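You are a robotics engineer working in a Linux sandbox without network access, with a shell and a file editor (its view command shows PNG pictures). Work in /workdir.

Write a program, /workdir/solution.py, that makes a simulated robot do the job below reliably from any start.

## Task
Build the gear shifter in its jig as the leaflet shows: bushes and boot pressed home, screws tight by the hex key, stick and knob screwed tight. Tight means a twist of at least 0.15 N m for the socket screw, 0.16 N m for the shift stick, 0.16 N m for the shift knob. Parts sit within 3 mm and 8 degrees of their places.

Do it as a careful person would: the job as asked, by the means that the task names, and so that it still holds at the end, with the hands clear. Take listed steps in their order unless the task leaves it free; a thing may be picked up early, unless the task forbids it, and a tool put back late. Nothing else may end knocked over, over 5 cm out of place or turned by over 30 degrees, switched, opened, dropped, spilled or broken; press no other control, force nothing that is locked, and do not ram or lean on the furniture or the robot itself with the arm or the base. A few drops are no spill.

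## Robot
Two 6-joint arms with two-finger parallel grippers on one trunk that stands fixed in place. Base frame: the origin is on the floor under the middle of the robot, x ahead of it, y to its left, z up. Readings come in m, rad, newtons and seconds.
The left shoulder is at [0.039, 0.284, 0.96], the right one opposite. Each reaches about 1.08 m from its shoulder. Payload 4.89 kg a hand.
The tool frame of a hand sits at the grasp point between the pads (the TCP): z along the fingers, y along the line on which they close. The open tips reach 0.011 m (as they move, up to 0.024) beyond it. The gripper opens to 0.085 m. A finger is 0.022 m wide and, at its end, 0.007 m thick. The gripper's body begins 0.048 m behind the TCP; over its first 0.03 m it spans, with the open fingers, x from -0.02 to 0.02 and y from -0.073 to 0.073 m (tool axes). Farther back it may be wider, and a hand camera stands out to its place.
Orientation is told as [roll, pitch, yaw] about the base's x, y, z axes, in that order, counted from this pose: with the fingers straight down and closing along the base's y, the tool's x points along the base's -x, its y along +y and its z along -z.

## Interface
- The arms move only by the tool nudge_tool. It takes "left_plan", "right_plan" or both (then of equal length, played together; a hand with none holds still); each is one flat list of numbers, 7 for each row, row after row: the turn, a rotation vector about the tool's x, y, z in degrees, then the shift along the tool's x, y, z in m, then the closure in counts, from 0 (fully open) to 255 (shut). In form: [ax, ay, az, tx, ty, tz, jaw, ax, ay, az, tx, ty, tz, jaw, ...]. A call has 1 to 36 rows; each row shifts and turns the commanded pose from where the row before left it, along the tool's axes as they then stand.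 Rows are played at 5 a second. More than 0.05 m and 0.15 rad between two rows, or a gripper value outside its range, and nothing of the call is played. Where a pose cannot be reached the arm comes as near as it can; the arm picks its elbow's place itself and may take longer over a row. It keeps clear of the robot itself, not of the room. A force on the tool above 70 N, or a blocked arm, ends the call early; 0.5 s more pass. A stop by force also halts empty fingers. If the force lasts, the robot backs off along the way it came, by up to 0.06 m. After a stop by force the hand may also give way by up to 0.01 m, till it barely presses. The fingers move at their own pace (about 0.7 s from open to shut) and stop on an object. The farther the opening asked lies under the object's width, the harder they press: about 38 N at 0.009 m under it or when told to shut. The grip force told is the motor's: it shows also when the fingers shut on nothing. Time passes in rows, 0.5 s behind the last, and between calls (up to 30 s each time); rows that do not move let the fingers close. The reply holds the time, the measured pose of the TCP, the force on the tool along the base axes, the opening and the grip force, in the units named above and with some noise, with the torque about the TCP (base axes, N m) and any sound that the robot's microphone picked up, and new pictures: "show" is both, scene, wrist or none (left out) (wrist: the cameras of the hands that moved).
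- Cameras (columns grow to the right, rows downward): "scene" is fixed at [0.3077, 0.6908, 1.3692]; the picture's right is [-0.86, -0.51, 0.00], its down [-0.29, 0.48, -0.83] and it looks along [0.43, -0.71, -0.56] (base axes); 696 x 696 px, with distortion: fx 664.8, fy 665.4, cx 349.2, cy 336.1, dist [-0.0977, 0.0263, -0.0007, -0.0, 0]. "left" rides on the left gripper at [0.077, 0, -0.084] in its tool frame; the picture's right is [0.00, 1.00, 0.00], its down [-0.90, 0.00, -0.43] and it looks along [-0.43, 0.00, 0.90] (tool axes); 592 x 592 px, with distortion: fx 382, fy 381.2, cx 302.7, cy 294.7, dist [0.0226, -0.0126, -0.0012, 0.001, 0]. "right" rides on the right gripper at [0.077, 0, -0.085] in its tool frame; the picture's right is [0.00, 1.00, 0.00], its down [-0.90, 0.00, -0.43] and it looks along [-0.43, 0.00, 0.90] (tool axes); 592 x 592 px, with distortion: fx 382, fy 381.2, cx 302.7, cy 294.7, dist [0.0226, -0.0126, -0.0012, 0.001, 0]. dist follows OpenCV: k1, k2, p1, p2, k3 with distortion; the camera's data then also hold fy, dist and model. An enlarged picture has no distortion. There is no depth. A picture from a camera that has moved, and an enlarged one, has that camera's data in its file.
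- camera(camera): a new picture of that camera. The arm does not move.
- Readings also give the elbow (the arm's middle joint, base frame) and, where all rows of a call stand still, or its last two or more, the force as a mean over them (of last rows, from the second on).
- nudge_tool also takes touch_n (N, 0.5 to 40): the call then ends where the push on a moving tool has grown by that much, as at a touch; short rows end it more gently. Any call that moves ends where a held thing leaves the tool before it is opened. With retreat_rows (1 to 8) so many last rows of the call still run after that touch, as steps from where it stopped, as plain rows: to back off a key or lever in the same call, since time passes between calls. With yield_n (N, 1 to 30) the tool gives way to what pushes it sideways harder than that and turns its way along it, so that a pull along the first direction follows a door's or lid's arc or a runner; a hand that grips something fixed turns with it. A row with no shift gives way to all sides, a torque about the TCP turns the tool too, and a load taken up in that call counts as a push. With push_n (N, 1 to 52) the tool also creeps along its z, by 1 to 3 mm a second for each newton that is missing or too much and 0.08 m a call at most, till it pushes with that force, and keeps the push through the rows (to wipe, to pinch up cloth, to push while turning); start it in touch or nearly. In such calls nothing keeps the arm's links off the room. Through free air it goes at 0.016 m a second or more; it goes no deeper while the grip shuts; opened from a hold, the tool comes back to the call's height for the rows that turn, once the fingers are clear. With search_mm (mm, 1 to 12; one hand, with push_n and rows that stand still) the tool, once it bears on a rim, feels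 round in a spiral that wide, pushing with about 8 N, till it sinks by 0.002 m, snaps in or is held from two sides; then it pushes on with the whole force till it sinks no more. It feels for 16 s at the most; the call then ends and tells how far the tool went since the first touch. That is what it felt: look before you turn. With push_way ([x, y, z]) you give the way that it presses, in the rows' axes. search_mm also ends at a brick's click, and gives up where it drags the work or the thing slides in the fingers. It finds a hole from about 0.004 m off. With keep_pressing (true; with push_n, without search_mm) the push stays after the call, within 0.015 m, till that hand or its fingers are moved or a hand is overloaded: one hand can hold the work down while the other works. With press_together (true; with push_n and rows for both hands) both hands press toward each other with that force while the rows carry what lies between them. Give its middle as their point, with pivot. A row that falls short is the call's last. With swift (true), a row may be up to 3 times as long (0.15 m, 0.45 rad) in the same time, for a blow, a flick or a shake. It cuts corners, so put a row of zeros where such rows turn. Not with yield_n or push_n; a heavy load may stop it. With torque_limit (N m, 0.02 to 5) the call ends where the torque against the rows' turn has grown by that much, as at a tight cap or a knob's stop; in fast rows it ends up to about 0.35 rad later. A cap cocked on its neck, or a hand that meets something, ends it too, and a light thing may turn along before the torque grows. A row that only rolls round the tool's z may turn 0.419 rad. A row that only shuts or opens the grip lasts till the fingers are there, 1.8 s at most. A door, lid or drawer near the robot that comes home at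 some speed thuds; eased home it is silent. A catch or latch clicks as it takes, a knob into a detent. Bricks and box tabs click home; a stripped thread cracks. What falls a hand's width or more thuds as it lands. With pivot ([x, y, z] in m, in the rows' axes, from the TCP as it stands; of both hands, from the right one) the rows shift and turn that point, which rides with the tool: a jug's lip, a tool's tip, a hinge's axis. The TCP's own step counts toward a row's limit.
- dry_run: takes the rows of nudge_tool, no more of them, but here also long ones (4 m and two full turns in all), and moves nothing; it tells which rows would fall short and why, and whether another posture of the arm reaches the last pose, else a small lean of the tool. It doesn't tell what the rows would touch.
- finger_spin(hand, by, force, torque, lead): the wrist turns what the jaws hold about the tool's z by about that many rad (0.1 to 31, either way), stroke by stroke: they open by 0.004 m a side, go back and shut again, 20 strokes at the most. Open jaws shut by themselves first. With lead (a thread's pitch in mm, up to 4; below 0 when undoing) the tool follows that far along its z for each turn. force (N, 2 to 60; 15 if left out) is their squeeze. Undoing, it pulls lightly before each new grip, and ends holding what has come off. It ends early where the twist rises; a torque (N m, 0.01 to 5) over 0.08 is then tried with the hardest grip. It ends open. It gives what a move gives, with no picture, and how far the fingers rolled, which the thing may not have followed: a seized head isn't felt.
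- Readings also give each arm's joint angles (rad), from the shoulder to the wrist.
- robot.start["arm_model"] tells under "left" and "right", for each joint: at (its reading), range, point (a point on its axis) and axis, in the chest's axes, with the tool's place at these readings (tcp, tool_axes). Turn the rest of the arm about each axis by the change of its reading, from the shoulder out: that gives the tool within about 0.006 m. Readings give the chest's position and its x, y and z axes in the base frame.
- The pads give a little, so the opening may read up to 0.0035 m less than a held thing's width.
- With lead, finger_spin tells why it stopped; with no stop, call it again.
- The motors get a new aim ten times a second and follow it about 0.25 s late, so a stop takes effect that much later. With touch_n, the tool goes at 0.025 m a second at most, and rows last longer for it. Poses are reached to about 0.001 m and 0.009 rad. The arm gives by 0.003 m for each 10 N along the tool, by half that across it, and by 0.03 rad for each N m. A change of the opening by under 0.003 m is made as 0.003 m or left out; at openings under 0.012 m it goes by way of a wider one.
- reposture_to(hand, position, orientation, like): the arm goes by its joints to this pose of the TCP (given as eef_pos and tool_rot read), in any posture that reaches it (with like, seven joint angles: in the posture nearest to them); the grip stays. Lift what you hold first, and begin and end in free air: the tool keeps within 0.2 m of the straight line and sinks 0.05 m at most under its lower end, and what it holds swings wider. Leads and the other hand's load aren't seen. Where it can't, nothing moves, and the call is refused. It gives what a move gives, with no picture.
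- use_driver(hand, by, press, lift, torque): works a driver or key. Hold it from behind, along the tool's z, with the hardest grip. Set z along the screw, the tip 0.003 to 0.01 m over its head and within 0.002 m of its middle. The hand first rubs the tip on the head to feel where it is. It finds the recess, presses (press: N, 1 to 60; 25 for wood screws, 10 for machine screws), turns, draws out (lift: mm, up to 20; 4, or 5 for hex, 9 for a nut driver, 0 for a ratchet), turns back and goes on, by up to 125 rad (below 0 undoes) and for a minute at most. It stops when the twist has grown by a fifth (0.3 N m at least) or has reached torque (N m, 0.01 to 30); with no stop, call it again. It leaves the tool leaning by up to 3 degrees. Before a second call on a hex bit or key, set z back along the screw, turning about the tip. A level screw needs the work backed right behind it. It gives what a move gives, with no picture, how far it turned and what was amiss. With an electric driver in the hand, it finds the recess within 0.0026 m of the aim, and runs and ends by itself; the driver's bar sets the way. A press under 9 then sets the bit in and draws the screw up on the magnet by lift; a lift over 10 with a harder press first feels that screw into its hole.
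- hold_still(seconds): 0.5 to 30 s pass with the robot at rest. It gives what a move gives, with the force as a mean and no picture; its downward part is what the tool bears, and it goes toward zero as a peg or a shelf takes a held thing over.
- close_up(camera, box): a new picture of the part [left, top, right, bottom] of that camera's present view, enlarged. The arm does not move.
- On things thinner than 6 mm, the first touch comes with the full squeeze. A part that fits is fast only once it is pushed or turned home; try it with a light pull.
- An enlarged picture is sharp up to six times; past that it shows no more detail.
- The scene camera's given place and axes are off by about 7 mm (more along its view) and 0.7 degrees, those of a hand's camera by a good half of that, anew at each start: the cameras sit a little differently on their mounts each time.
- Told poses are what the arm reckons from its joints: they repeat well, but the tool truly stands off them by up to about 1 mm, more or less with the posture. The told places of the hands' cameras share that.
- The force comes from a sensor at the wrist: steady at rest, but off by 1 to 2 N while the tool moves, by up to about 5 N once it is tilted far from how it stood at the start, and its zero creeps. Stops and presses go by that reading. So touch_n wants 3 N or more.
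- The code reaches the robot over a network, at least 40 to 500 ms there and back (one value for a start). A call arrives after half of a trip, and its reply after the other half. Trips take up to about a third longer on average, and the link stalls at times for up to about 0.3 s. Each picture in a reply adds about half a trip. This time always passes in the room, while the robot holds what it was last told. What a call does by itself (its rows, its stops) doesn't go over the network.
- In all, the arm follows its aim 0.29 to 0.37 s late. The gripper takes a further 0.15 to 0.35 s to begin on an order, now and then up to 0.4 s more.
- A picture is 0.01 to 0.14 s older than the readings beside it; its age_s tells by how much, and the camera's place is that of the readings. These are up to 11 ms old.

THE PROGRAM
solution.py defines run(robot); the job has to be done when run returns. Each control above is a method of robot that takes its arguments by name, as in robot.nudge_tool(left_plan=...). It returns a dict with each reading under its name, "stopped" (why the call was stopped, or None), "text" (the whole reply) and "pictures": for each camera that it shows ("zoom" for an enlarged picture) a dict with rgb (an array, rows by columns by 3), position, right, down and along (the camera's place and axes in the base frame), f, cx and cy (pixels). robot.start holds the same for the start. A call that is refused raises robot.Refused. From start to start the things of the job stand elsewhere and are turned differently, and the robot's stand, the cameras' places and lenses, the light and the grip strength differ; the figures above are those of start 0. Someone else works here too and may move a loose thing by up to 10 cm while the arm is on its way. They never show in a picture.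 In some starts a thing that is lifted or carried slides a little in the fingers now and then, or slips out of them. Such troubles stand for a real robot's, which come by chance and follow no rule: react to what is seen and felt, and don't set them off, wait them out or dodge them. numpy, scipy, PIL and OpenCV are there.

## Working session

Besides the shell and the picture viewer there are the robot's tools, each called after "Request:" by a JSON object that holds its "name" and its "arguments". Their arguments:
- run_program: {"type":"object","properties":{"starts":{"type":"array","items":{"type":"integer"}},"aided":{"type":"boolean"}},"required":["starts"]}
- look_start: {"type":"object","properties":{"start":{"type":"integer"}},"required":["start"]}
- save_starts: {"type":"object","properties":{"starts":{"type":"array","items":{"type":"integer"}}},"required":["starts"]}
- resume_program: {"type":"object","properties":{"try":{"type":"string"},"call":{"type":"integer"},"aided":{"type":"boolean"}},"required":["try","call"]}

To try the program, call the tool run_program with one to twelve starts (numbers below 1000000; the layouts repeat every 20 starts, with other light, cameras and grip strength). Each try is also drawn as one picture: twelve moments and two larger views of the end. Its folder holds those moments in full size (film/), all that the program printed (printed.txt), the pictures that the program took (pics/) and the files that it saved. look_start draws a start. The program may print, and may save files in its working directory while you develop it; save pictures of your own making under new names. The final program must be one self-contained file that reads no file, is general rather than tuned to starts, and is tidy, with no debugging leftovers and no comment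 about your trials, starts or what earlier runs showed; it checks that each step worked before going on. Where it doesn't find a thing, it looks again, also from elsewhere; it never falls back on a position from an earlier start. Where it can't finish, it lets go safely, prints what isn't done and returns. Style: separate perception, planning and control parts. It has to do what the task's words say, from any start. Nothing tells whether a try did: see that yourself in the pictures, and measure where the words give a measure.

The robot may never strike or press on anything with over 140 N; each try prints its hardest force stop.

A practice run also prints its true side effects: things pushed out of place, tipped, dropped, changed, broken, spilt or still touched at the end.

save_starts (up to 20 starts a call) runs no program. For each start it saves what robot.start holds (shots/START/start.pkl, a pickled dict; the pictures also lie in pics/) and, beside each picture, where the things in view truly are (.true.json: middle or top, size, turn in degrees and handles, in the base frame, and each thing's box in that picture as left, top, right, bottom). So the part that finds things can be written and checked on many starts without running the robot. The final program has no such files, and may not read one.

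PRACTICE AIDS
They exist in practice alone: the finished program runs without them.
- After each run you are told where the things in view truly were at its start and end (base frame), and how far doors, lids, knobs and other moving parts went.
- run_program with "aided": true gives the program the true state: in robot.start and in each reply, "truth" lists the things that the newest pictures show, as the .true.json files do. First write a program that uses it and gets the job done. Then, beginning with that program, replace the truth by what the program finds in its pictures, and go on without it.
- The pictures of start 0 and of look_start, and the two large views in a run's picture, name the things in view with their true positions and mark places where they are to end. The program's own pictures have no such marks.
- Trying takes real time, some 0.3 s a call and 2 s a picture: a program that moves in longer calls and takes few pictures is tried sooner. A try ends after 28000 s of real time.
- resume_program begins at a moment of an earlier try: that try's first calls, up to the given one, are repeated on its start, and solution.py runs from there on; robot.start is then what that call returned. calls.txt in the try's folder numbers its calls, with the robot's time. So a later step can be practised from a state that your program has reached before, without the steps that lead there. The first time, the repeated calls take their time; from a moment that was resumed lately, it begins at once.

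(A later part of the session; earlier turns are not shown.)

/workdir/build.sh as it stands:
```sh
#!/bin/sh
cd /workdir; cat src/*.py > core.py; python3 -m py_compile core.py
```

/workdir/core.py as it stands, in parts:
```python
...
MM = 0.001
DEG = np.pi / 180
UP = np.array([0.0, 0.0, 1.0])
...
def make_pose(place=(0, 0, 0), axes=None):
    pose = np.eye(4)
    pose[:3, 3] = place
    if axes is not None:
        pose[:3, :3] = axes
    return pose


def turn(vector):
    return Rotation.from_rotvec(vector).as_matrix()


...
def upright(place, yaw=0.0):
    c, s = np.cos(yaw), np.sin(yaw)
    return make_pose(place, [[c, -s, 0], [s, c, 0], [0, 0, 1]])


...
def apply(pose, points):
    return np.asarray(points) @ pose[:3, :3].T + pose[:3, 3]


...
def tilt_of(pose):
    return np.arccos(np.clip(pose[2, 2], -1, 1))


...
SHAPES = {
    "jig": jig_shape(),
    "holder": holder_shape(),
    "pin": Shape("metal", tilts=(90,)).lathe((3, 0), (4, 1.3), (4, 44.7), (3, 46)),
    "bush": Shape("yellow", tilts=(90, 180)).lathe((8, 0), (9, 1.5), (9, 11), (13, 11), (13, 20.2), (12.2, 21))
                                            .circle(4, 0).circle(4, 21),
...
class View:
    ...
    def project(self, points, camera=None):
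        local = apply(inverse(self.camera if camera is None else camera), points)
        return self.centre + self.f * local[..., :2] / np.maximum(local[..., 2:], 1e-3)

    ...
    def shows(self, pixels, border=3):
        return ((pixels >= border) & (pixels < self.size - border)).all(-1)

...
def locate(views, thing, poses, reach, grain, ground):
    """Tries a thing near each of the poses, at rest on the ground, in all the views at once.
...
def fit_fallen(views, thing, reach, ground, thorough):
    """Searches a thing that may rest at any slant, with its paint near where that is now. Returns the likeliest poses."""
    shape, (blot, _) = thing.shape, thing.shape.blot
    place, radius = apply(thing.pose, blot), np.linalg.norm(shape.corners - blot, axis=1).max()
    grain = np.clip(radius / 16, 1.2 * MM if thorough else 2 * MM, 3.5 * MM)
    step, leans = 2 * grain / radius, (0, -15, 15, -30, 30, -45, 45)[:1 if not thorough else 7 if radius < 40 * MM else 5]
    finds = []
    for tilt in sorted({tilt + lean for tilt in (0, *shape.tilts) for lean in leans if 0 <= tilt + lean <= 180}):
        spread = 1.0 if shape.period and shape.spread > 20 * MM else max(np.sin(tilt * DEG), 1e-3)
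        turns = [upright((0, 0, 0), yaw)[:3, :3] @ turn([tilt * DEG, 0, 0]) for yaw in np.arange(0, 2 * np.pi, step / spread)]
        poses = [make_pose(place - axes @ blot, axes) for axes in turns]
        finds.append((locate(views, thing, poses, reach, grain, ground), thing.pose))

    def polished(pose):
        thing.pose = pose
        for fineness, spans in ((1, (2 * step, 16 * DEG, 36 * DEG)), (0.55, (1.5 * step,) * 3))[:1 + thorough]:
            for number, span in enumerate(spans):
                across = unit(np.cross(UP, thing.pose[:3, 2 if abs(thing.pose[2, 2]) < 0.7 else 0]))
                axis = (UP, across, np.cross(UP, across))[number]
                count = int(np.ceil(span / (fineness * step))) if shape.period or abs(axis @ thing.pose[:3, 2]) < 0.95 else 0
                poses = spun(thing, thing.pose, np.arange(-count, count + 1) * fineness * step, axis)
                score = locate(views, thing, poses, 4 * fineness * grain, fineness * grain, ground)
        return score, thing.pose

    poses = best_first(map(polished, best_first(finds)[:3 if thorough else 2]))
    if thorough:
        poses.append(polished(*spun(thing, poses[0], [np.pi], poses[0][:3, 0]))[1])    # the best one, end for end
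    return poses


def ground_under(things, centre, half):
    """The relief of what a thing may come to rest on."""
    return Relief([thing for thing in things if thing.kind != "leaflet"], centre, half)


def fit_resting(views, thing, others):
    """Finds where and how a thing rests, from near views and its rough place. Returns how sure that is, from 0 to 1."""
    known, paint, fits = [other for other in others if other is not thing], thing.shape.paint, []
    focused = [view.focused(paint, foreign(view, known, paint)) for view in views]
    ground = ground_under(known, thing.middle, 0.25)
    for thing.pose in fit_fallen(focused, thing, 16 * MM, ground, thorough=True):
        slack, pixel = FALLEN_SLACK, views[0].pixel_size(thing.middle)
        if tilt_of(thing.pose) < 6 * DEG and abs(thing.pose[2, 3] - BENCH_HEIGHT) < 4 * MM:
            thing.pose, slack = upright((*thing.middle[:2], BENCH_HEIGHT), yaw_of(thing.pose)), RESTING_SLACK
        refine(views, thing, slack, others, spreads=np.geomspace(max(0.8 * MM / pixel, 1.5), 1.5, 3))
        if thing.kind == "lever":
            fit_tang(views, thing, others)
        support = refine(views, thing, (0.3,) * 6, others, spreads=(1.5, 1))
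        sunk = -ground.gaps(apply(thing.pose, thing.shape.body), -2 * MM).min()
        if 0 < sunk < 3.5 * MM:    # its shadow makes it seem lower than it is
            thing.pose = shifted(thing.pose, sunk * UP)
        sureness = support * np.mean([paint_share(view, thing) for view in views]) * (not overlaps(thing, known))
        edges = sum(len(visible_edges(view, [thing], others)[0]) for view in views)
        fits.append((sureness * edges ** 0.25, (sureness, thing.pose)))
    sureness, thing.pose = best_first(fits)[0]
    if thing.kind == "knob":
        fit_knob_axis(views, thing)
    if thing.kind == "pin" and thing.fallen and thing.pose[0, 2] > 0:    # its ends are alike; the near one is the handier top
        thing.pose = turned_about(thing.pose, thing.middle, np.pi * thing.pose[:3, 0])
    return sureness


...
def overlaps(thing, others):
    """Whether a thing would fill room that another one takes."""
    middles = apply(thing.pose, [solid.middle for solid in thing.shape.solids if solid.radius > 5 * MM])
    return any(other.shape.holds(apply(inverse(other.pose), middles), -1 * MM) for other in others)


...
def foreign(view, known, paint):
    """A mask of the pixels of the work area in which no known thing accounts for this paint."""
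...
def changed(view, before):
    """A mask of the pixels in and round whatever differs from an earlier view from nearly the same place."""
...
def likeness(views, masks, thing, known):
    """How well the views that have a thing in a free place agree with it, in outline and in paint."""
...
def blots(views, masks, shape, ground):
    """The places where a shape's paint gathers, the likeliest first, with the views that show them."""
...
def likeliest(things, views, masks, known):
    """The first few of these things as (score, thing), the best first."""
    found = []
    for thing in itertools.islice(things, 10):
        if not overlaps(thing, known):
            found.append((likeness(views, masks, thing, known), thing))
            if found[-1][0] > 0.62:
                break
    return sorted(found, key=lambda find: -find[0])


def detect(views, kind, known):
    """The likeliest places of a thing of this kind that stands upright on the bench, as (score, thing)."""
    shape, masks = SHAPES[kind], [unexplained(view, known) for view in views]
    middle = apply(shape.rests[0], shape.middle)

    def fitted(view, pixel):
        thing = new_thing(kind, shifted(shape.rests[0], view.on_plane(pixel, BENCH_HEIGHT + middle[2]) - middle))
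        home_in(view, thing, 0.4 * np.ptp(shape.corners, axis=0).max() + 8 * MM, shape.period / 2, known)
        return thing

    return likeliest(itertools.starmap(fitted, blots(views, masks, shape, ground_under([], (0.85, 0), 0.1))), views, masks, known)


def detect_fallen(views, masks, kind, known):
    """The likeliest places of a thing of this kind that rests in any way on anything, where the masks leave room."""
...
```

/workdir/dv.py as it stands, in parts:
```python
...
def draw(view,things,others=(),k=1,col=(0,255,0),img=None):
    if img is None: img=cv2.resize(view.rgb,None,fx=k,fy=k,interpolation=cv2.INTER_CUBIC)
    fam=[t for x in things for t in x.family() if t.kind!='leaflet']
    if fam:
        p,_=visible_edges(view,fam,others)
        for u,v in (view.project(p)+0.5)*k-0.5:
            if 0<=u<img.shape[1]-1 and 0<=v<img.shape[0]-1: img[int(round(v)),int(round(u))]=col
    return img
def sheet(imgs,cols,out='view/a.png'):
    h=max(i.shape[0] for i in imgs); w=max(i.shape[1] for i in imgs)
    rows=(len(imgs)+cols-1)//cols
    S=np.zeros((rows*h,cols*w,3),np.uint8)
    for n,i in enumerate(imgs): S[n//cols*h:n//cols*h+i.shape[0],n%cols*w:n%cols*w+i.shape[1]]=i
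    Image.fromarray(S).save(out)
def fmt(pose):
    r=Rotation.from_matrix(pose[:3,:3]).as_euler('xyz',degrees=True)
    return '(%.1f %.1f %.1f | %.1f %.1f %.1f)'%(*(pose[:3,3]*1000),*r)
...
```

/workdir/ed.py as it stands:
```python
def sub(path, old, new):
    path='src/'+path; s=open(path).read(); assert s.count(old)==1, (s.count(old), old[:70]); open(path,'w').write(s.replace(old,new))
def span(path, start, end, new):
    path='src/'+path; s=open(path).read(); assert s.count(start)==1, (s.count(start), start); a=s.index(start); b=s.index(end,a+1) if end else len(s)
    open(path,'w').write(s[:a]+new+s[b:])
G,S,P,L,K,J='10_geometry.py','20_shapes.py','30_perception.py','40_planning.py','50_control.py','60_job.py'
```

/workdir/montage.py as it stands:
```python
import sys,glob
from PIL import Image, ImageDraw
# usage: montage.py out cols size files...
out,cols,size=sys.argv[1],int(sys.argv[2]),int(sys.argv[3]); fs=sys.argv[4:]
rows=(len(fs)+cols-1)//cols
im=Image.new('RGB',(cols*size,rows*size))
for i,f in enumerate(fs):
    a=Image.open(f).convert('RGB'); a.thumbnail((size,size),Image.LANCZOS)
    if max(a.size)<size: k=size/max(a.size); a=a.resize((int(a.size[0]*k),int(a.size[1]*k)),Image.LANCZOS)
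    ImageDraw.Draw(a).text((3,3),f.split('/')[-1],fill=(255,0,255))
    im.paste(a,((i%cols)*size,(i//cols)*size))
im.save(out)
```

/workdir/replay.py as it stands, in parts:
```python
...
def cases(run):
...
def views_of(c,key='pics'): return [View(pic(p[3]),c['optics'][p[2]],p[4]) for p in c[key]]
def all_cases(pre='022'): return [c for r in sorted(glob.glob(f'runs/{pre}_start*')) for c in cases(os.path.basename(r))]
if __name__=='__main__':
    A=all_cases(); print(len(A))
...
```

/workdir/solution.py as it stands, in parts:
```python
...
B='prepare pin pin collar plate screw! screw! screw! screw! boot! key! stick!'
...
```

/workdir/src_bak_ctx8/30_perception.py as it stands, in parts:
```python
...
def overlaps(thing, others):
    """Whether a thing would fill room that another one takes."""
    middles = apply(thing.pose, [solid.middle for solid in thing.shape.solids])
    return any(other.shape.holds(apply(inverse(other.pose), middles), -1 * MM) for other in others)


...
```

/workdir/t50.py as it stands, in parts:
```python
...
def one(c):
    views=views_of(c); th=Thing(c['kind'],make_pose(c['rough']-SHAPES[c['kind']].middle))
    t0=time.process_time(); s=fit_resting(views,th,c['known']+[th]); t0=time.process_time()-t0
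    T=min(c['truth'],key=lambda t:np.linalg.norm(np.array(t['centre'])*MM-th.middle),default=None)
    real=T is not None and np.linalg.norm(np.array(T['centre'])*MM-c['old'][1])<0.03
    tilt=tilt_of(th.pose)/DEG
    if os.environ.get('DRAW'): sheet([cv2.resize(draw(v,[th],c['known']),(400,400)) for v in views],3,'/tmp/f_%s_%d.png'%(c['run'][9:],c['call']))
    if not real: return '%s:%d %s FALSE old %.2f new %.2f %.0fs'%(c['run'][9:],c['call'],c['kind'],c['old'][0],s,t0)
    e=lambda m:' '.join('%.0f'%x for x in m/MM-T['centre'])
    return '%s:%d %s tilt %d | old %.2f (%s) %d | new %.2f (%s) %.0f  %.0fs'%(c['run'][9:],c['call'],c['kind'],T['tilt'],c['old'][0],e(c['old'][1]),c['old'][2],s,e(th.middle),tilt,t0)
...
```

```bash
cd /workdir; cat > t51.py <<'EOF'
from replay import *
import multiprocessing as mp
def one(c):
    views=views_of(c); kind=c['kind']; known=c['known']; paint=SHAPES[kind].paint
    same=len(views)==4 and np.abs(c['pics'][0][5]-c['first'][0][5]).max()<5
    t0=time.process_time()
    if same:
        masks=[foreign(v,[t for t in known if t.moved],paint)&changed(v,b) for v,b in zip(views,views_of(c,'first'))]
        if os.environ.get('DRAW'): sheet([np.where(m[...,None],v.rgb,v.rgb//3) for v,m in zip(views,masks)],2,'/tmp/f_%s_%d.png'%(c['run'][9:],c['call']))
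    else: masks=[foreign(v,known,paint) for v in views]
    f=detect_fallen(views,masks,kind,known)
    T=[np.array(t['centre'])*MM for t in c['truth']]
    d=lambda t:min([np.linalg.norm(t.middle-x) for x in T],default=9)/MM
    return '%s:%d %s %s %s | %s %.0fs'%(c['run'][9:],c['call'],kind,'CHG' if same else 'ov' if len(views)==4 else 'near',[(t['centre'],t['tilt']) for t in c['truth'][:1]],' '.join('%.2f%s'%(s,'*%.0f'%d(t) if d(t)<25 else '') for s,t in f[:5]),time.process_time()-t0)
if __name__=='__main__':
    A=[c for c in all_cases(os.environ.get('R','022')) if c['what']=='find']; seen=set(); B=[]
    for c in A:
        same=len(c['pics'])==4 and np.abs(c['pics'][0][5]-c['first'][0][5]).max()<5
        key=(c['run'],c['kind'],len(c['pics']),same,str([t['centre'] for t in c['truth'][:1]]))
        name='%s:%d'%(c['run'][9:],c['call'])
        if (key not in seen and (len(sys.argv)<2 or c['kind'] in sys.argv[1:]) and c['truth']) or name in sys.argv[1:] or (same and 'CHG' in sys.argv): B.append(c)
        seen.add(key)
    with mp.Pool(2) as p:
        for r in p.imap(one,B): print(r,flush=True)
EOF
python t50.py 6:315 6:360 7:131 7:338 7:358 10:254 15:346 2:95; DRAW=1 python t51.py
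```

```text
10:254 plate tilt 0 | old 0.76 (-1 0 -6) 180 | new 0.76 (-1 1 0) 0  4s
15:346 lever tilt 96 | old 0.58 (1 -1 -3) 100 | new 0.70 (1 -1 -0) 96  6s
2:95 bush tilt 57 | old 0.28 (1 0 1) 90 | new 0.71 (-0 -0 -1) 57  4s
6:315 plate tilt 12 | old 0.76 (0 -1 -7) 168 | new 0.73 (-0 0 -0) 12  4s
6:360 plate tilt 12 | old 0.28 (12 16 -2) 161 | new 0.76 (0 0 -0) 12  4s
7:131 screw tilt 86 | old 0.48 (0 -1 -0) 86 | new 0.34 (1 2 3) 92  4s
7:338 screw tilt 47 | old 0.29 (5 1 3) 64 | new 0.64 (-0 -1 -0) 47  4s
7:358 screw tilt 47 | old 0.00 (-4 -22 -9) 18 | new 0.68 (-0 -1 -0) 47  4s
10:82 lever near [([1005.0, -47.0, 751.0], 96)] | 0.46*3 0.43*3 0.43*4 0.23 0.22 8s
10:171 ring near [([827.0, -339.0, 785.0], 0)] | 0.68*5 0s
10:203 collar near [([664.0, -54.0, 756.0], 180)] | 0.04*6 1s
10:398 screw near [([860.0, -143.0, 772.0], 103)] | 0.36*13 0.36*12 0.35 0.35*12 0.34*11 4s
10:510 screw ov [([878.0, -314.0, 770.0], 0)] | 0.36 0.28 0.27 0.20 0.14 5s
11:331 bush near [([798.0, -6.0, 771.0], 0)] | 0.42*2 0.02 1s
11:408 bush near [([763.0, -181.0, 784.0], 0)] | 0.75*3 0s
12:470 pin near [([774.0, -79.0, 744.0], 90)] | 0.37 0.34 0.33 0.31 0.31 2s
15:58 pin near [([757.0, -127.0, 744.0], 90)] | 0.33*4 0.26 0.25 0.25 0.23 3s
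15:383 lever near [([655.0, -9.0, 751.0], 96)] | 0.41*2 0.40*0 0.26*16 0.20 0.18 7s
15:449 ring near [([778.0, -216.0, 777.0], 0)] | 0.74*1 0s
18:105 screw near [([908.0, -76.0, 775.0], 6)] | 0.53*4 0.51*4 0.51*3 0.50*3 0.16 4s
18:138 screw near [([921.0, -289.0, 779.0], 85)] | 0.42*3 0.41*2 0.33 0.33 0.28*7 4s
18:162 screw ov [([921.0, -289.0, 779.0], 85)] | 0.22 0.19 0.17 0.14 0.13 6s
18:246 screw near [([923.0, -286.0, 779.0], 85)] | 0.44*3 0.42*3 0.19 0.17 0.17 4s
18:278 screw near [([924.0, -284.0, 779.0], 86)] | 0.44*2 0.43*3 0.18 0.17 0.17 4s
2:51 pin near [([829.0, -166.0, 751.0], 71)] | 0.36*0 0.35*6 0.23 0.23 0.20 3s
2:105 bush ov [([833.0, -39.0, 788.0], 57)] | 0.49*5 0.39*6 0.07 0.07 2s
2:147 bush CHG [([833.0, -39.0, 788.0], 57)] |  2s
2:209 pin near [([821.0, -271.0, 778.0], 90)] | 0.35*2 0.32 0.32 0.30 0.24 3s
3:153 screw near [([827.0, -237.0, 779.0], 85)] | 0.35*3 0.34*4 0.21 0.20 0.15 4s
3:228 screw near [([793.0, -247.0, 779.0], 86)] | 0.50*3 0.50*3 0.50*2 0.48*3 0.21 4s
3:346 screw near [([812.0, -232.0, 779.0], 86)] | 0.54*3 0.54*2 0.33 0.32 0.32 4s
4:125 stick near [([949.0, -152.0, 751.0], 95)] | 0.43*1 0.23 0.19 0.18 0.17 6s
4:196 stick near [([875.0, -137.0, 770.0], 76)] | 0.24*13 0.24*13 0.19*15 0.18*14 0.16 6s
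4:213 stick CHG [([875.0, -137.0, 770.0], 76)] | 0.30*20 0.30*15 0.28*20 0.25 0.24*13 8s
4:271 stick ov [([875.0, -137.0, 770.0], 76)] | 0.37*15 0.36*14 0.36*17 0.30 0.12 7s
5:274 pin ov [([826.0, 67.0, 784.0], 81)] | 0.39 0.26 0.26 0.21 0.17 4s
5:373 pin near [([826.0, 67.0, 784.0], 81)] | 0.43 0.36*4 0.29 0.25*7 0.21 2s
6:85 lever near [([811.0, 40.0, 762.0], 68)] | 0.34*5 0.31*6 0.31*8 0.25 0.23 7s
6:518 boot ov [([883.0, 8.0, 835.0], 0)] | 0.47*3 0.23 0.22 0.18 0.10 6s
6:532 screw near [([821.0, -197.0, 779.0], 86)] | 0.44*1 0.44*1 0.43*2 0.31 0.30 4s
7:105 screw near [([806.0, -68.0, 750.0], 76)] | 0.38 0.36 0.31*2 0.26 0.25 4s
7:189 screw near [([714.0, -29.0, 745.0], 86)] | 0.44*2 0.44*3 0.42*3 0.20 0.16 4s
7:222 screw near [([744.0, 14.0, 745.0], 86)] | 0.43*3 0.43*3 0.37 0.36 0.23 4s
7:272 screw near [([767.0, -276.0, 789.0], 47)] | 0.19 0.16 0.13 0.12 0.12 4s
7:288 screw ov [([767.0, -276.0, 789.0], 47)] | 0.40 0.39 0.35 0.34 0.26 6s
7:396 screw CHG [([767.0, -276.0, 789.0], 47)] | 0.48*3 0.47*3 0.47*5 0.37 0.33 6s
7:443 screw ov [([773.0, -278.0, 789.0], 47)] | 0.32*4 0.31*4 0.23 0.22 0.17 5s
```

```bash
cd /workdir; DRAW=1 python t51.py CHG; python montage.py /tmp/m.png 2 800 /tmp/f_2_147.png /tmp/f_4_86.png /tmp/f_12_105.png /tmp/f_7_396.png
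```

```text
11:107 knob CHG [] | 0.01 0.01 0.01 0.01 0.00 5s
11:249 key CHG [] |  1s
12:105 key CHG [] | 0.64 3s
12:287 knob CHG [] | 0.54 0.06 0.06 0.06 0.00 5s
18:446 key CHG [] | 0.70 4s
2:147 bush CHG [([833.0, -39.0, 788.0], 57)] |  2s
4:86 key CHG [] | 0.22 0.10 5s
4:213 stick CHG [([875.0, -137.0, 770.0], 76)] | 0.30*20 0.30*15 0.28*20 0.25 0.24*13 9s
7:396 screw CHG [([767.0, -276.0, 789.0], 47)] | 0.48*3 0.47*3 0.47*5 0.37 0.33 6s
```

View /tmp/m.png

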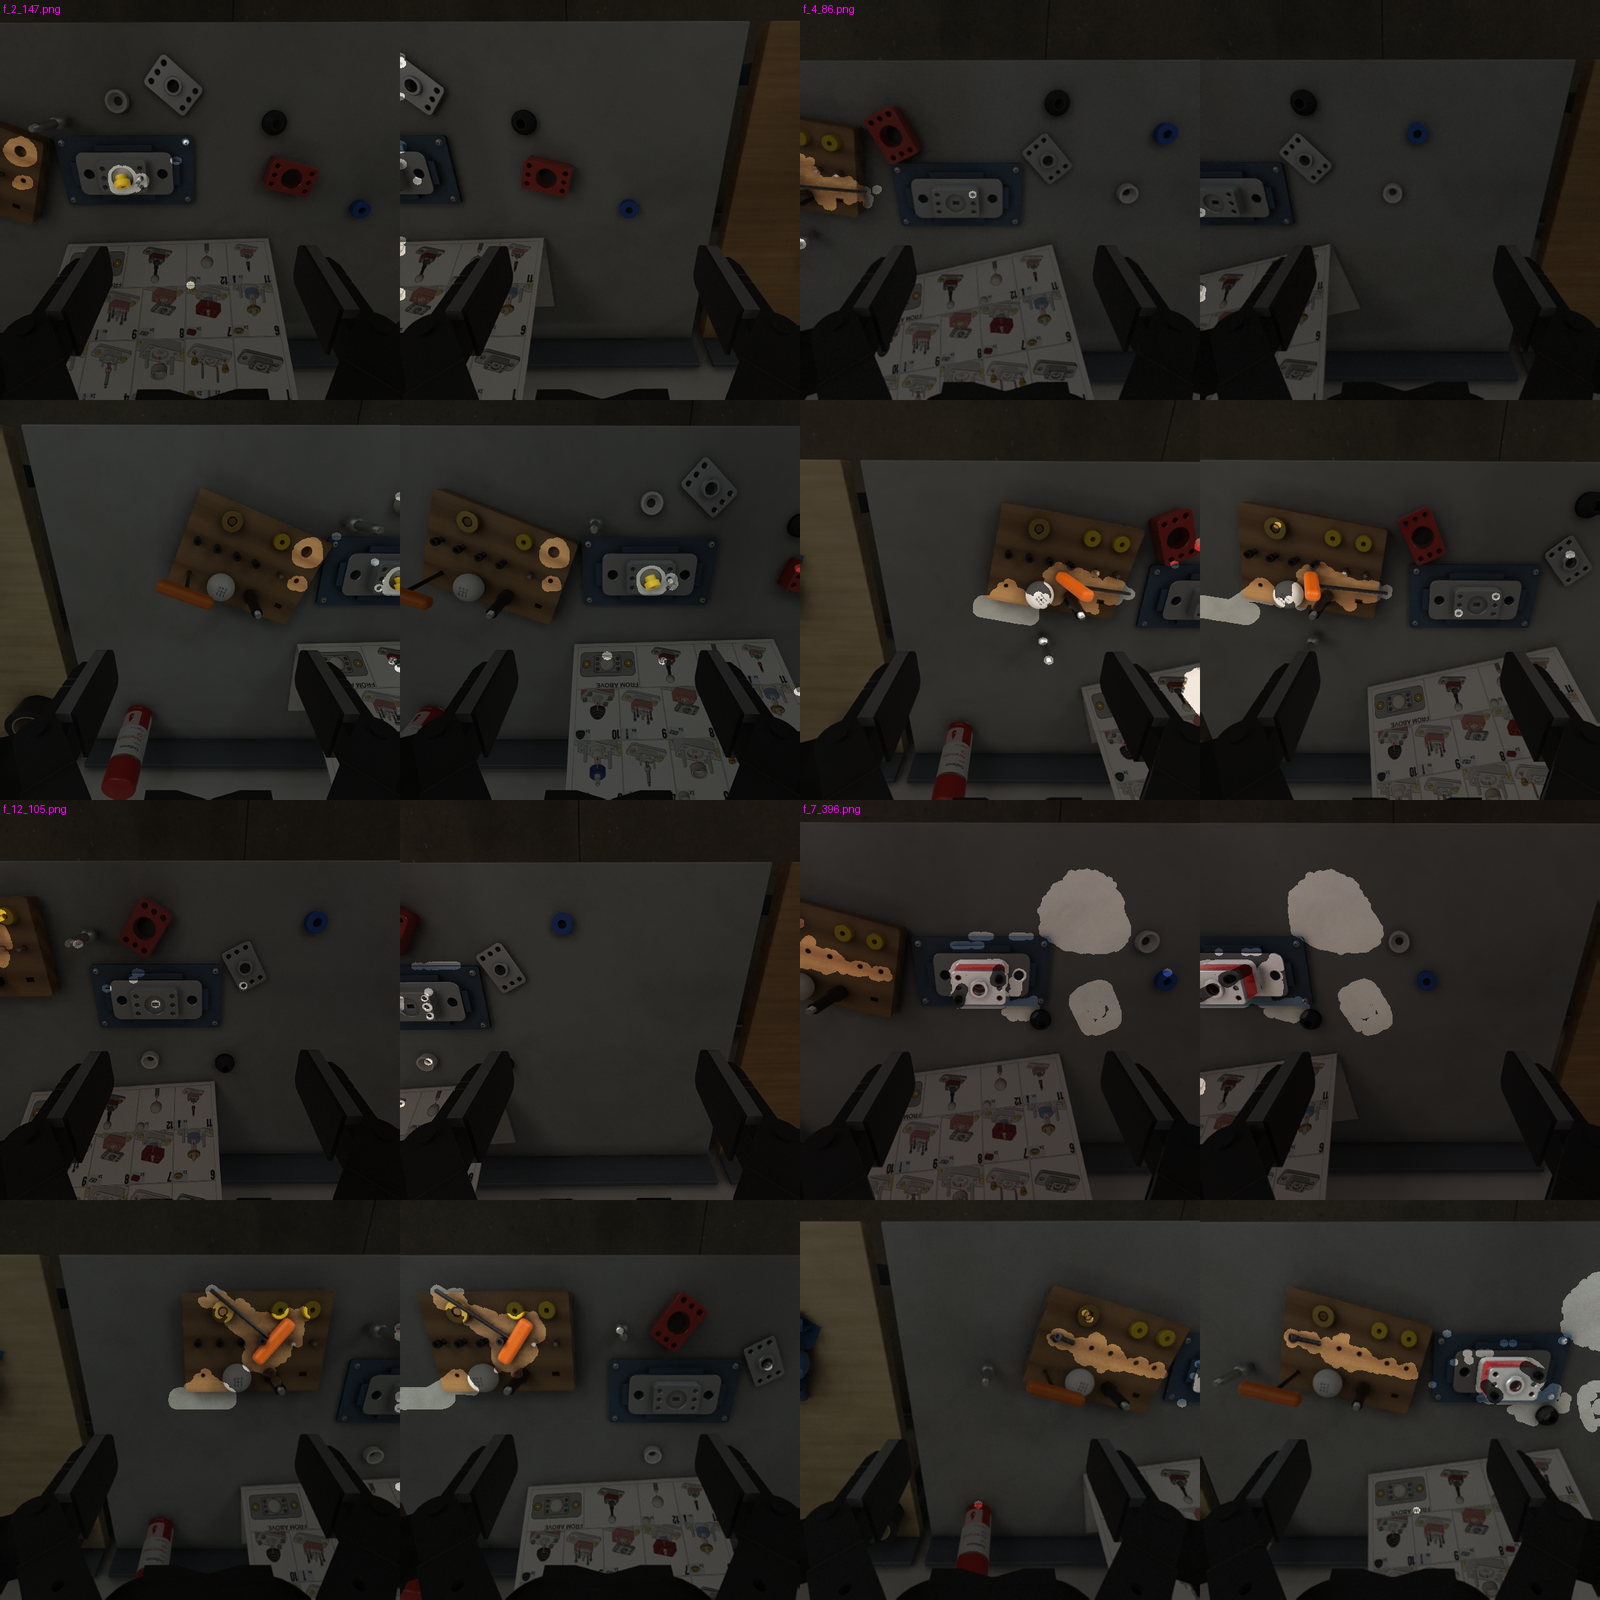

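```bash
cd /workdir; cat > /tmp/d1.py <<'EOF'
from replay import *
def get(s,call): return [c for c in cases('022_start%d'%s) if c['call']==call and c['what']=='find'][0]
c=get(2,147); views=views_of(c); kind=c['kind']; known=c['known']; paint=SHAPES[kind].paint
masks=[foreign(v,[t for t in known if t.moved],paint)&changed(v,b) for v,b in zip(views,views_of(c,'first'))]
ov=C.overlaps
def o(t,k):
    r=ov(t,k); print('overlap',r,t.middle*1000,tilt_of(t.pose)/DEG,[x.kind for x in k if ov(t,[x])]); return r
C.overlaps=o
print(detect_fallen(views,masks,kind,known))
c=get(10,203); views=views_of(c); kind=c['kind']; known=c['known']; paint=SHAPES[kind].paint
masks=[foreign(v,known,paint) for v in views]
f=detect_fallen(views,masks,kind,known); print([(s,fmt(t.pose)) for s,t in f], c['optics']['left'].near_edge)
sheet([draw(v,[f[0][1]],known,img=np.where(m[...,None],v.rgb,v.rgb//3)) for v,m in zip(views,masks)],2,'/tmp/m.png')
EOF
PYTHONPATH=. python /tmp/d1.py
```

```text
Traceback (most recent call last):
  File "/tmp/d1.py", line 1, in <module>
    from replay import *
  File "/workdir/replay.py", line 2, in <module>
    from dv import *
  File "/workdir/dv.py", line 3, in <module>
    import numpy as np, cv2
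ModuleNotFoundError: No module named 'cv2'
```

View /tmp/m.png

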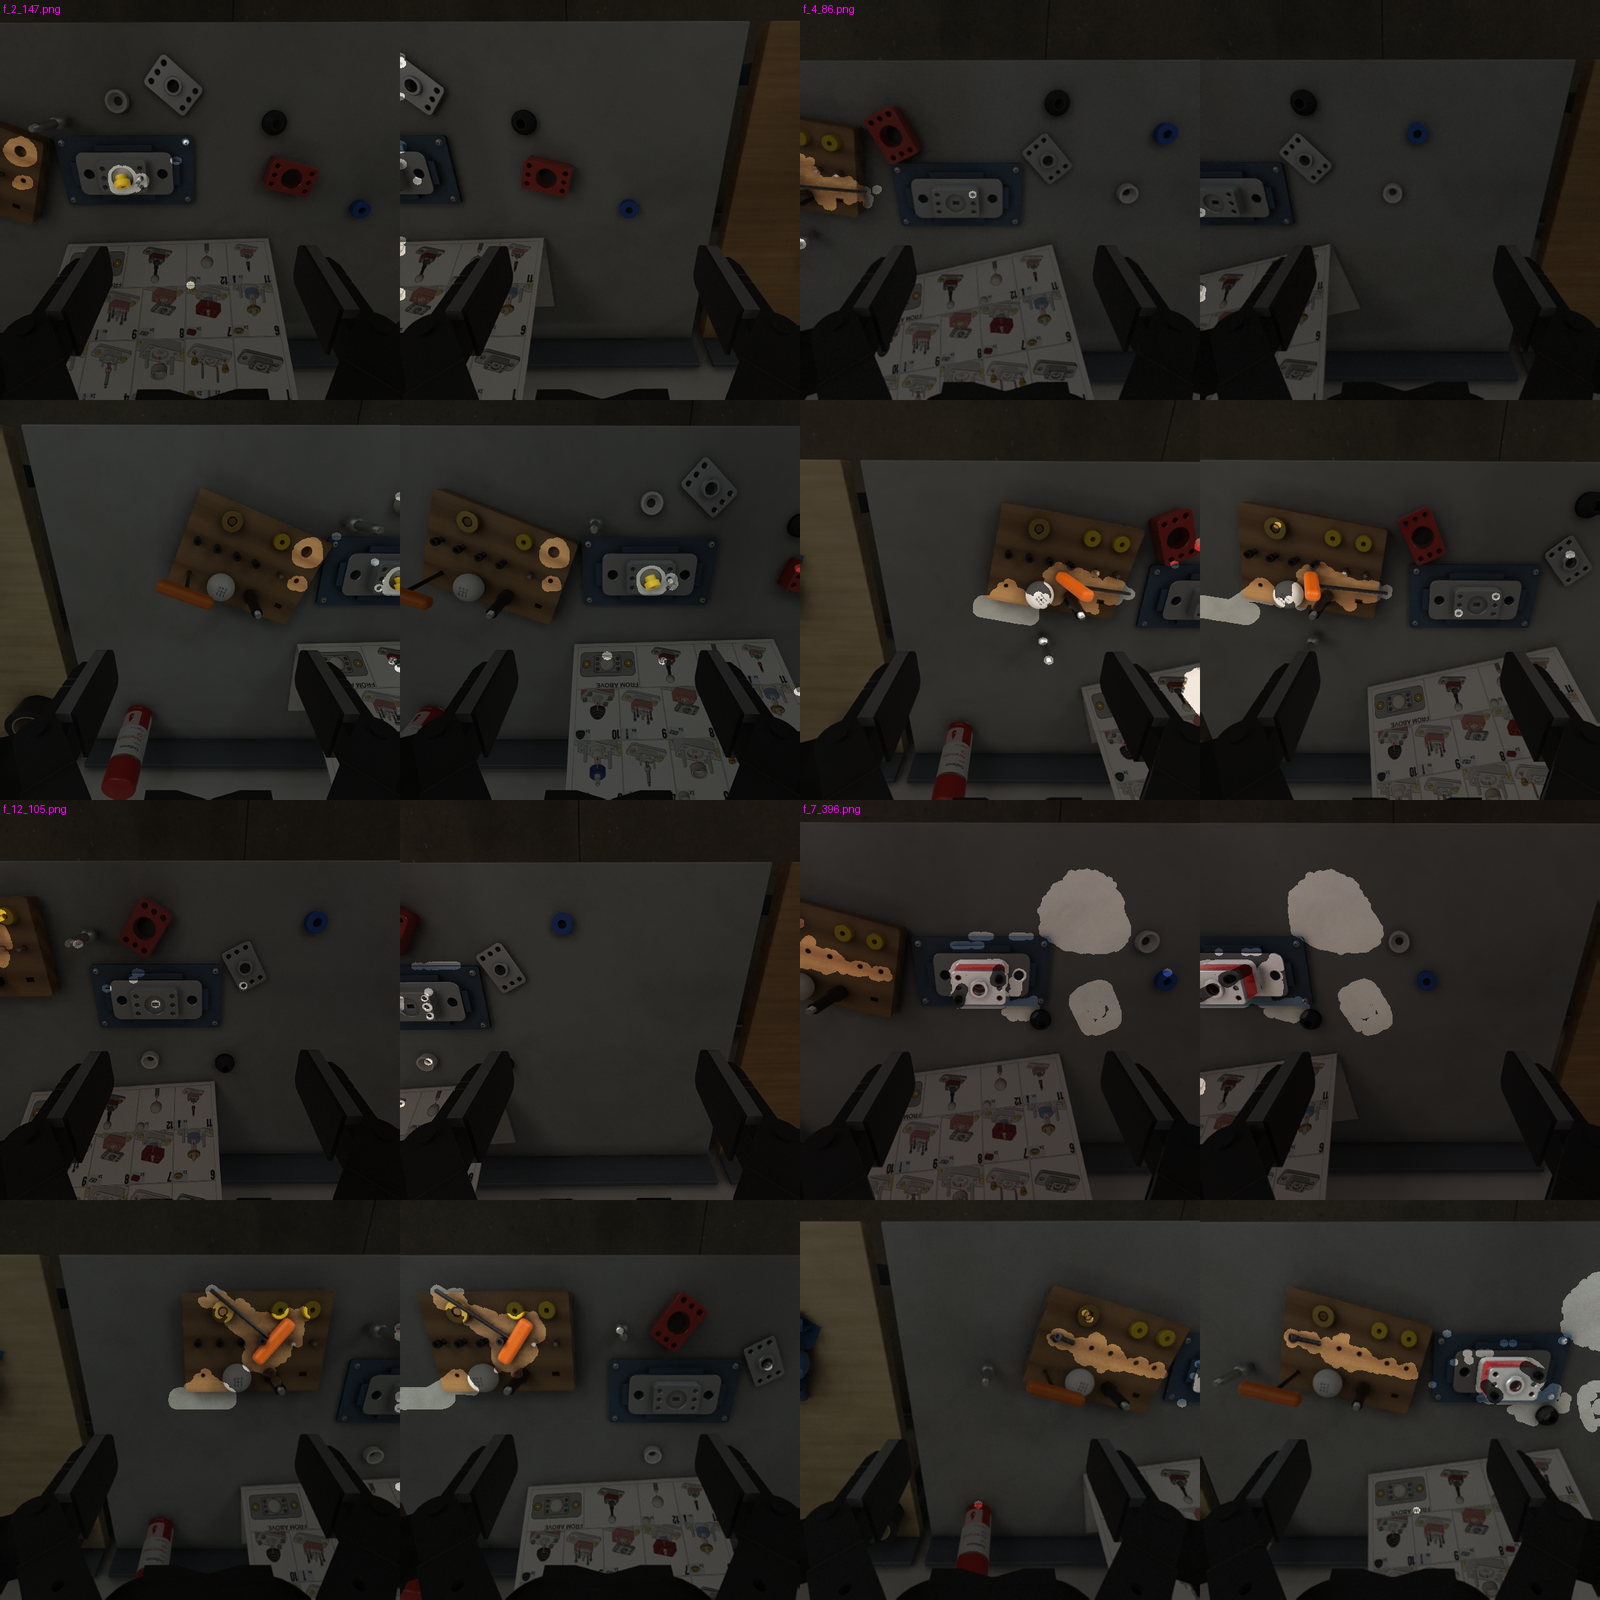

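```bash
cd /workdir; cp /tmp/d1.py d1.py; python d1.py
```

```text
overlap True [833.32751823 -38.76249696 788.55727596] 19.879945950426464 ['jig']
overlap True [833.04029315 -37.90794184 788.5566203 ] 19.879945950426464 ['jig']
[]
overlap False [661.85417771 -56.91363015 760.58549024] 7.161972439135363 []
[(np.float64(0.041568192587128086), '(660.0 -57.3 745.2 | -0.0 7.2 12.4)')] 0.6460000000000001
```

View /tmp/m.png

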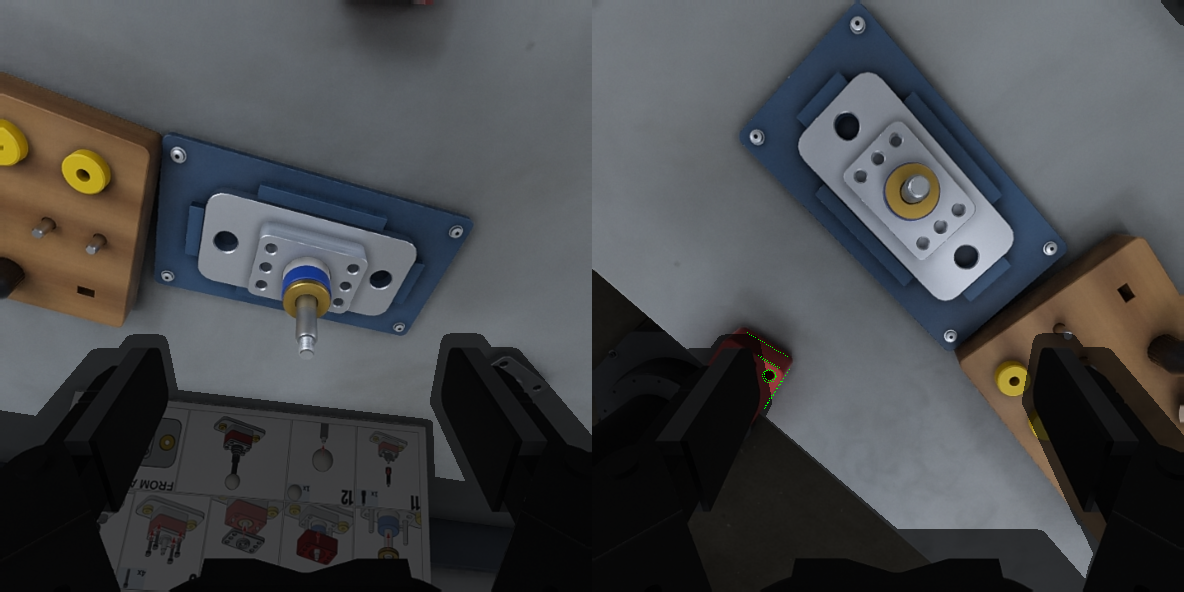

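```bash
cd /workdir; cat > e4.py <<'EOF'
from ed import *
sub(P,''' * (not overlaps(thing, known))
''','''
''')
sub(P,'''    middles = apply(thing.pose, [solid.middle for solid in thing.shape.solids if solid.radius > 5 * MM])''','''    middles = apply(thing.pose, [solid.middle for solid in thing.shape.solids])''')
sub(P,'''        if not overlaps(thing, known):
            found.append((likeness(views, masks, thing, known), thing))
            if found[-1][0] > 0.62:
                break
''','''        found.append((likeness(views, masks, thing, known), thing))
        if found[-1][0] > 0.62:
            break
''')
sub(P,'''    return likeliest(itertools.starmap(fitted, blots(views, masks, shape, ground_under([], (0.85, 0), 0.1))), views, masks, known)
''','''    things = itertools.starmap(fitted, blots(views, masks, shape, ground_under([], (0.85, 0), 0.1)))
    return likeliest((thing for thing in things if not overlaps(thing, known)), views, masks, known)
''')
EOF
python e4.py; ./build.sh; cat > d1.py <<'EOF'
from replay import *
def get(s,call): return [c for c in cases('022_start%d'%s) if c['call']==call and c['what']=='find'][0]
imgs=[]
for s,call in((4,86),(12,105),(18,446)):
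    c=get(s,call); views=views_of(c); kind=c['kind']; known=c['known']; paint=SHAPES[kind].paint
    masks=[foreign(v,[t for t in known if t.moved],paint)&changed(v,b) for v,b in zip(views,views_of(c,'first'))]
    f=detect_fallen(views,masks,kind,known); print([(round(s,2),fmt(t.pose)) for s,t in f])
    th=f[0][1]; vs=[v for v in views if v.shows(v.project(th.middle),30)]
    print(fit_resting(vs,th,known+[th]),fmt(th.pose))
    for v in vs[:2]:
        u,w=(v.project(th.middle)*2).astype(int).clip(200,984); imgs.append(draw(v,[th],known,k=2)[w-200:w+200,u-200:u+200])
sheet(imgs,3,'/tmp/m.png')
EOF
python d1.py
```

```text
[(np.float64(0.22), '(832.4 -292.0 776.9 | -12.6 14.8 60.5)'), (np.float64(0.1), '(829.5 -296.2 777.0 | -9.6 18.0 42.6)')]
0.31236291598970295 (781.5 -236.9 920.0 | -176.0 28.7 139.5)
[(np.float64(0.64), '(693.3 -374.8 795.3 | 94.1 -6.1 142.8)')]
0.8767589268781778 (694.1 -373.6 793.7 | 94.1 -0.4 142.7)
[(np.float64(0.7), '(1001.0 -55.1 777.7 | 88.0 0.0 -28.9)')]
0.8004649924205526 (999.8 -53.1 780.3 | 88.9 -0.3 -28.2)
```

View /tmp/m.png

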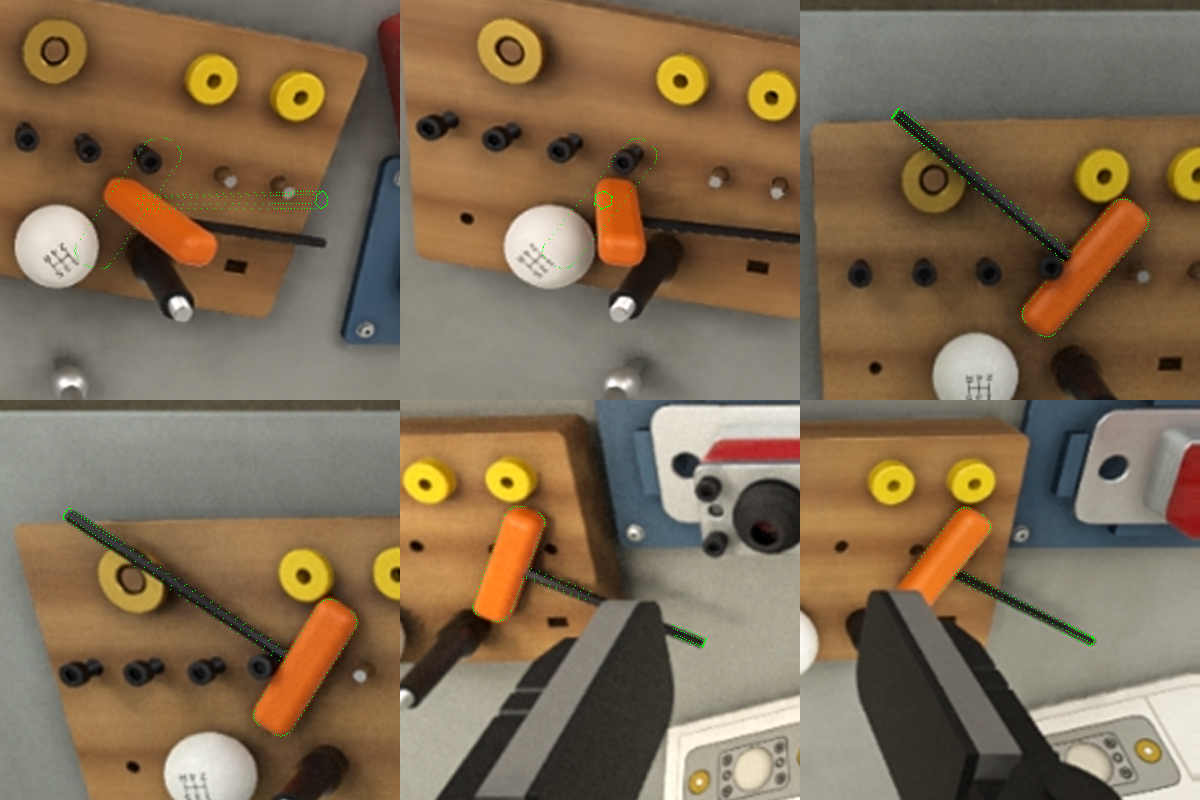

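```bash
cd /workdir; cat > e4.py <<'EOF'
from ed import *
sub(P,'''    finds = []
    for tilt in sorted({tilt + lean for tilt in (0, *shape.tilts) for lean in leans if 0 <= tilt + lean <= 180}):
        spread = 1.0 if shape.period and shape.spread > 20 * MM else max(np.sin(tilt * DEG), 1e-3)
        turns = [upright((0, 0, 0), yaw)[:3, :3] @ turn([tilt * DEG, 0, 0]) for yaw in np.arange(0, 2 * np.pi, step / spread)]
        poses = [make_pose(place - axes @ blot, axes) for axes in turns]
        finds.append((locate(views, thing, poses, reach, grain, ground), thing.pose))
''','''    finds, oblong = [], shape.period and shape.spread > 20 * MM
    for tilt in sorted({tilt + lean for tilt in (0, *shape.tilts) for lean in leans if 0 <= tilt + lean <= 180}):
        yaws = np.arange(0, 2 * np.pi, step / (1.0 if oblong else max(np.sin(tilt * DEG), 1e-3)))
        for roll in (0, 60, 120) if oblong and tilt in shape.tilts[:1] else (0,):
            turns = [turn(yaw * UP) @ turn([tilt * DEG, 0, 0]) @ turn(roll * DEG * UP) for yaw in yaws]
            poses = [make_pose(place - axes @ blot, axes) for axes in turns]
            finds.append((locate(views, thing, poses, reach, grain, ground), thing.pose))
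''')
sub(P,"if oblong and tilt in shape.tilts[:1] else","if oblong and tilt == shape.lying_tilt else")
EOF
python e4.py; ./build.sh; time python d1.py; cat t10.py | head -40; cat t42.py
```

```text
[(np.float64(0.22), '(832.4 -292.0 776.9 | -12.6 14.8 60.5)'), (np.float64(0.2), '(960.6 -283.1 802.3 | -76.3 -68.6 72.2)')]
0.3123629159899065 (781.5 -236.9 920.0 | -176.0 28.7 139.5)
[(np.float64(0.64), '(693.3 -374.8 795.3 | 94.1 -6.1 142.8)')]
0.8767589268782349 (694.1 -373.6 793.7 | 94.1 -0.4 142.7)
[(np.float64(0.7), '(1001.0 -55.1 777.7 | 88.0 0.0 -28.9)')]
0.8004649924208264 (999.8 -53.1 780.3 | 88.9 -0.3 -28.2)
# offline: detection on saved overview pictures + planner check
from dv import *
import sys
def overview(run):
    fs=sorted(f for f in glob.glob(f'runs/{run}/pics/*.png') if not f.split('/')[-1].startswith('000') and ('left' in f or 'right' in f))[:4]
    O={'left':Optics(),'right':Optics()}
    views=[View(pic(f),O['left' if 'left' in f else 'right']) for f in fs]
    e=detect_near_edge(views)
    for o in O.values(): o.near_edge=e
    return views
for run in sys.argv[1:]:
    s=int(run.split('start')[1]); T=truth(s%20); views=overview(run); t0=time.time()
    known=[]; L=detect_leaflet(views); known+=[L] if L else []; out=[]
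    for k in ('jig','holder')+LOOSE_KINDS:
        kn=[t for x in known for t in x.family()]
        f=detect(views,k,kn)
        if k=='lever' and (not f or f[0][0]<0.5): f=sorted(f+detect(views,k,kn,True),key=lambda x:-x[0])
        def err(th):
            if k=='holder': return '%.0f'%(np.linalg.norm(th.riders[8].middle[:2]-T['ring'][0]['centre'][:2])*1000)
            return '' if k not in T else '%.0f'%(np.linalg.norm(th.middle[:2]-T[k][0]['centre'][:2])*1000)
        out.append(k+' '+','.join('%.2f/%s%s'%(sc,err(th),'L' if tilt_of(th.pose)>0.3 else '') for sc,th in f[:3 if k=='lever' or f[0][0]<0.55 else 1]))
        if f: known.append(f[0][1])
    print(run,'%.0fs'%(time.time()-t0),' '.join(out))
import resource; print(resource.getrusage(0).ru_maxrss//1024)
# offline Monte Carlo of recovery planning for fallen things
from t12 import *
import collections
def built(s,kind):
    b=layout(s)
    for st in STEPS:
        if st.kind==kind or (kind=='key' and st.kind=='boot'): break
        th=b.spare(st.kind); th.pose=b.jig.pose@st.seat; b.enter(th,b.jig)
    if kind=='key': return b,KEY_RETURN,b.holder
    return b,st,b.jig
def surface(shape):
    pts=[]
    for so in shape.solids:
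        c=so.corners; w=np.random.default_rng(0).dirichlet(np.ones(2),300); i=np.random.default_rng(1).integers(0,len(c),(300,2))
        pts+= [c,(c[i]*w[...,None]).sum(1)]
    return np.vstack(pts)
def fall(b,th,rng,rest=None):
    o=th.middle; b.enter(th); rel=Relief(b.obstacles(th),(0.8,0),0.6,1.25*MM); pts=surface(th.shape)
    while True:
        R=th.shape.rests[rest if rest is not None else rng.integers(1,len(th.shape.rests))] if len(th.shape.rests)>1 else th.shape.rests[0]
        spin=rng.uniform(0,2*np.pi) if th.kind not in('key','collar') else 0
        p=o+(b.jig.pose[:3,3]-o)*rng.uniform(0,1)+rng.normal(0,0.04,3)
        if not 0.66<p[0]<1.04: continue
        P=upright((p[0],p[1],0),rng.uniform(0,2*np.pi))@R@upright((0,0,0),spin)
        if th.kind=='lever': P=upright((p[0],p[1],0),rng.uniform(0,2*np.pi))@R@upright((0,0,0),rng.integers(0,4)*np.pi/2)
        g=rel.gaps(apply(P,pts),rel.cell); z=-g.min(); P=shifted(P,z*UP); q=apply(P,pts)
        low=q[q[:,2]<q[:,2].min()+0.6*MM]
        if (np.abs(rel.gaps(low,rel.cell))<1.5*MM).mean()>0.9: break
    rolled=False
    if th.kind in('pin','screw','stick','lever') and rng.random()<0.5:
        way=unit(np.cross(P[:3,2],UP))*rng.choice([-1,1])
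        for k in range(60):
            Q=shifted(P,way*MM); q=apply(Q,pts); low=q[q[:,2]<q[:,2].min()+0.6*MM]
            if rel.gaps(q,rel.cell).min()<-0.5*MM or not 0.66<Q[0,3]<1.04: rolled=True; break
            if (np.abs(rel.gaps(low,rel.cell))<1.5*MM).mean()<0.9: break
            P=Q
    th.pose=P; return rolled
class Dry(Builder):
    def __init__(s,b): s.bench=b; s.log=[]
    def relay(s,thing,goals):
        p=plan_transfer(thing,goals,RELAY_RISE,s.bench.obstacles(thing)); hold=inverse(p.pick)@thing.pose
        c=Relief(s.bench.obstacles(thing),goals[0][:3,3]).costs(p.side,goals@inverse(hold),p.grip.skin(3.5),RELAY_RISE)
        thing.pose=goals[c.argmin()]; s.log.append('%s>%.0f'%(thing.kind[:2],tilt_of(thing.pose)/DEG))
    def drag(s,thing):
        p=plan_drag(thing,s.bench.obstacles(thing))
        if not p: raise Trouble('x')
        thing.pose=shifted(thing.pose,p.way); rel=Relief(s.bench.obstacles(thing),thing.middle)
        g=np.percentile(rel.gaps(apply(thing.pose,surface(thing.shape)),rel.cell),3)
        if g>4*MM: thing.pose=shifted(thing.pose,-rel.gaps(apply(thing.pose,surface(thing.shape)),rel.cell).min()*UP)
        s.log.append('drag%.0f'%(np.linalg.norm(p.way)*1000))
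if __name__=='__main__':
    n=int(sys.argv[1])
    for kind in sys.argv[2:]:
        kind,_,rest=kind.partition(':'); rng=np.random.default_rng(5); res=collections.Counter(); t0=time.time(); fails=[]
        for i in range(n):
            s=int(rng.integers(0,20)); b,st,car=built(s,kind); th=b.spare(kind); rolled=fall(b,th,rng,int(rest) if rest else None); P=th.pose
            if kind=='pin' and P[0,2]>0: th.pose=turned_about(P,th.middle,np.pi*P[:3,0])
            job=Dry(b)
            try: job.make_room(th,job.planner_for(th,st,car)); r='ok '+' '.join(job.log)
            except Trouble: r='FAIL '+' '.join(job.log); fails.append('L%d %s z%.0f yaw%.0f %s'%(s,(apply(P,th.shape.middle)[:2]*1000).round(),apply(P,th.shape.corners)[:,2].min()*1000,np.degrees(np.arctan2(P[1,2],P[0,2])),'wall'*rolled))
            res[r]+=1
        print(kind,rest,'%.1fs each'%((time.time()-t0)/n),dict(res)); print('   ',' | '.join(fails[:8]),flush=True)
real	0m54.285s
user	0m53.587s
sys	0m0.247s
```

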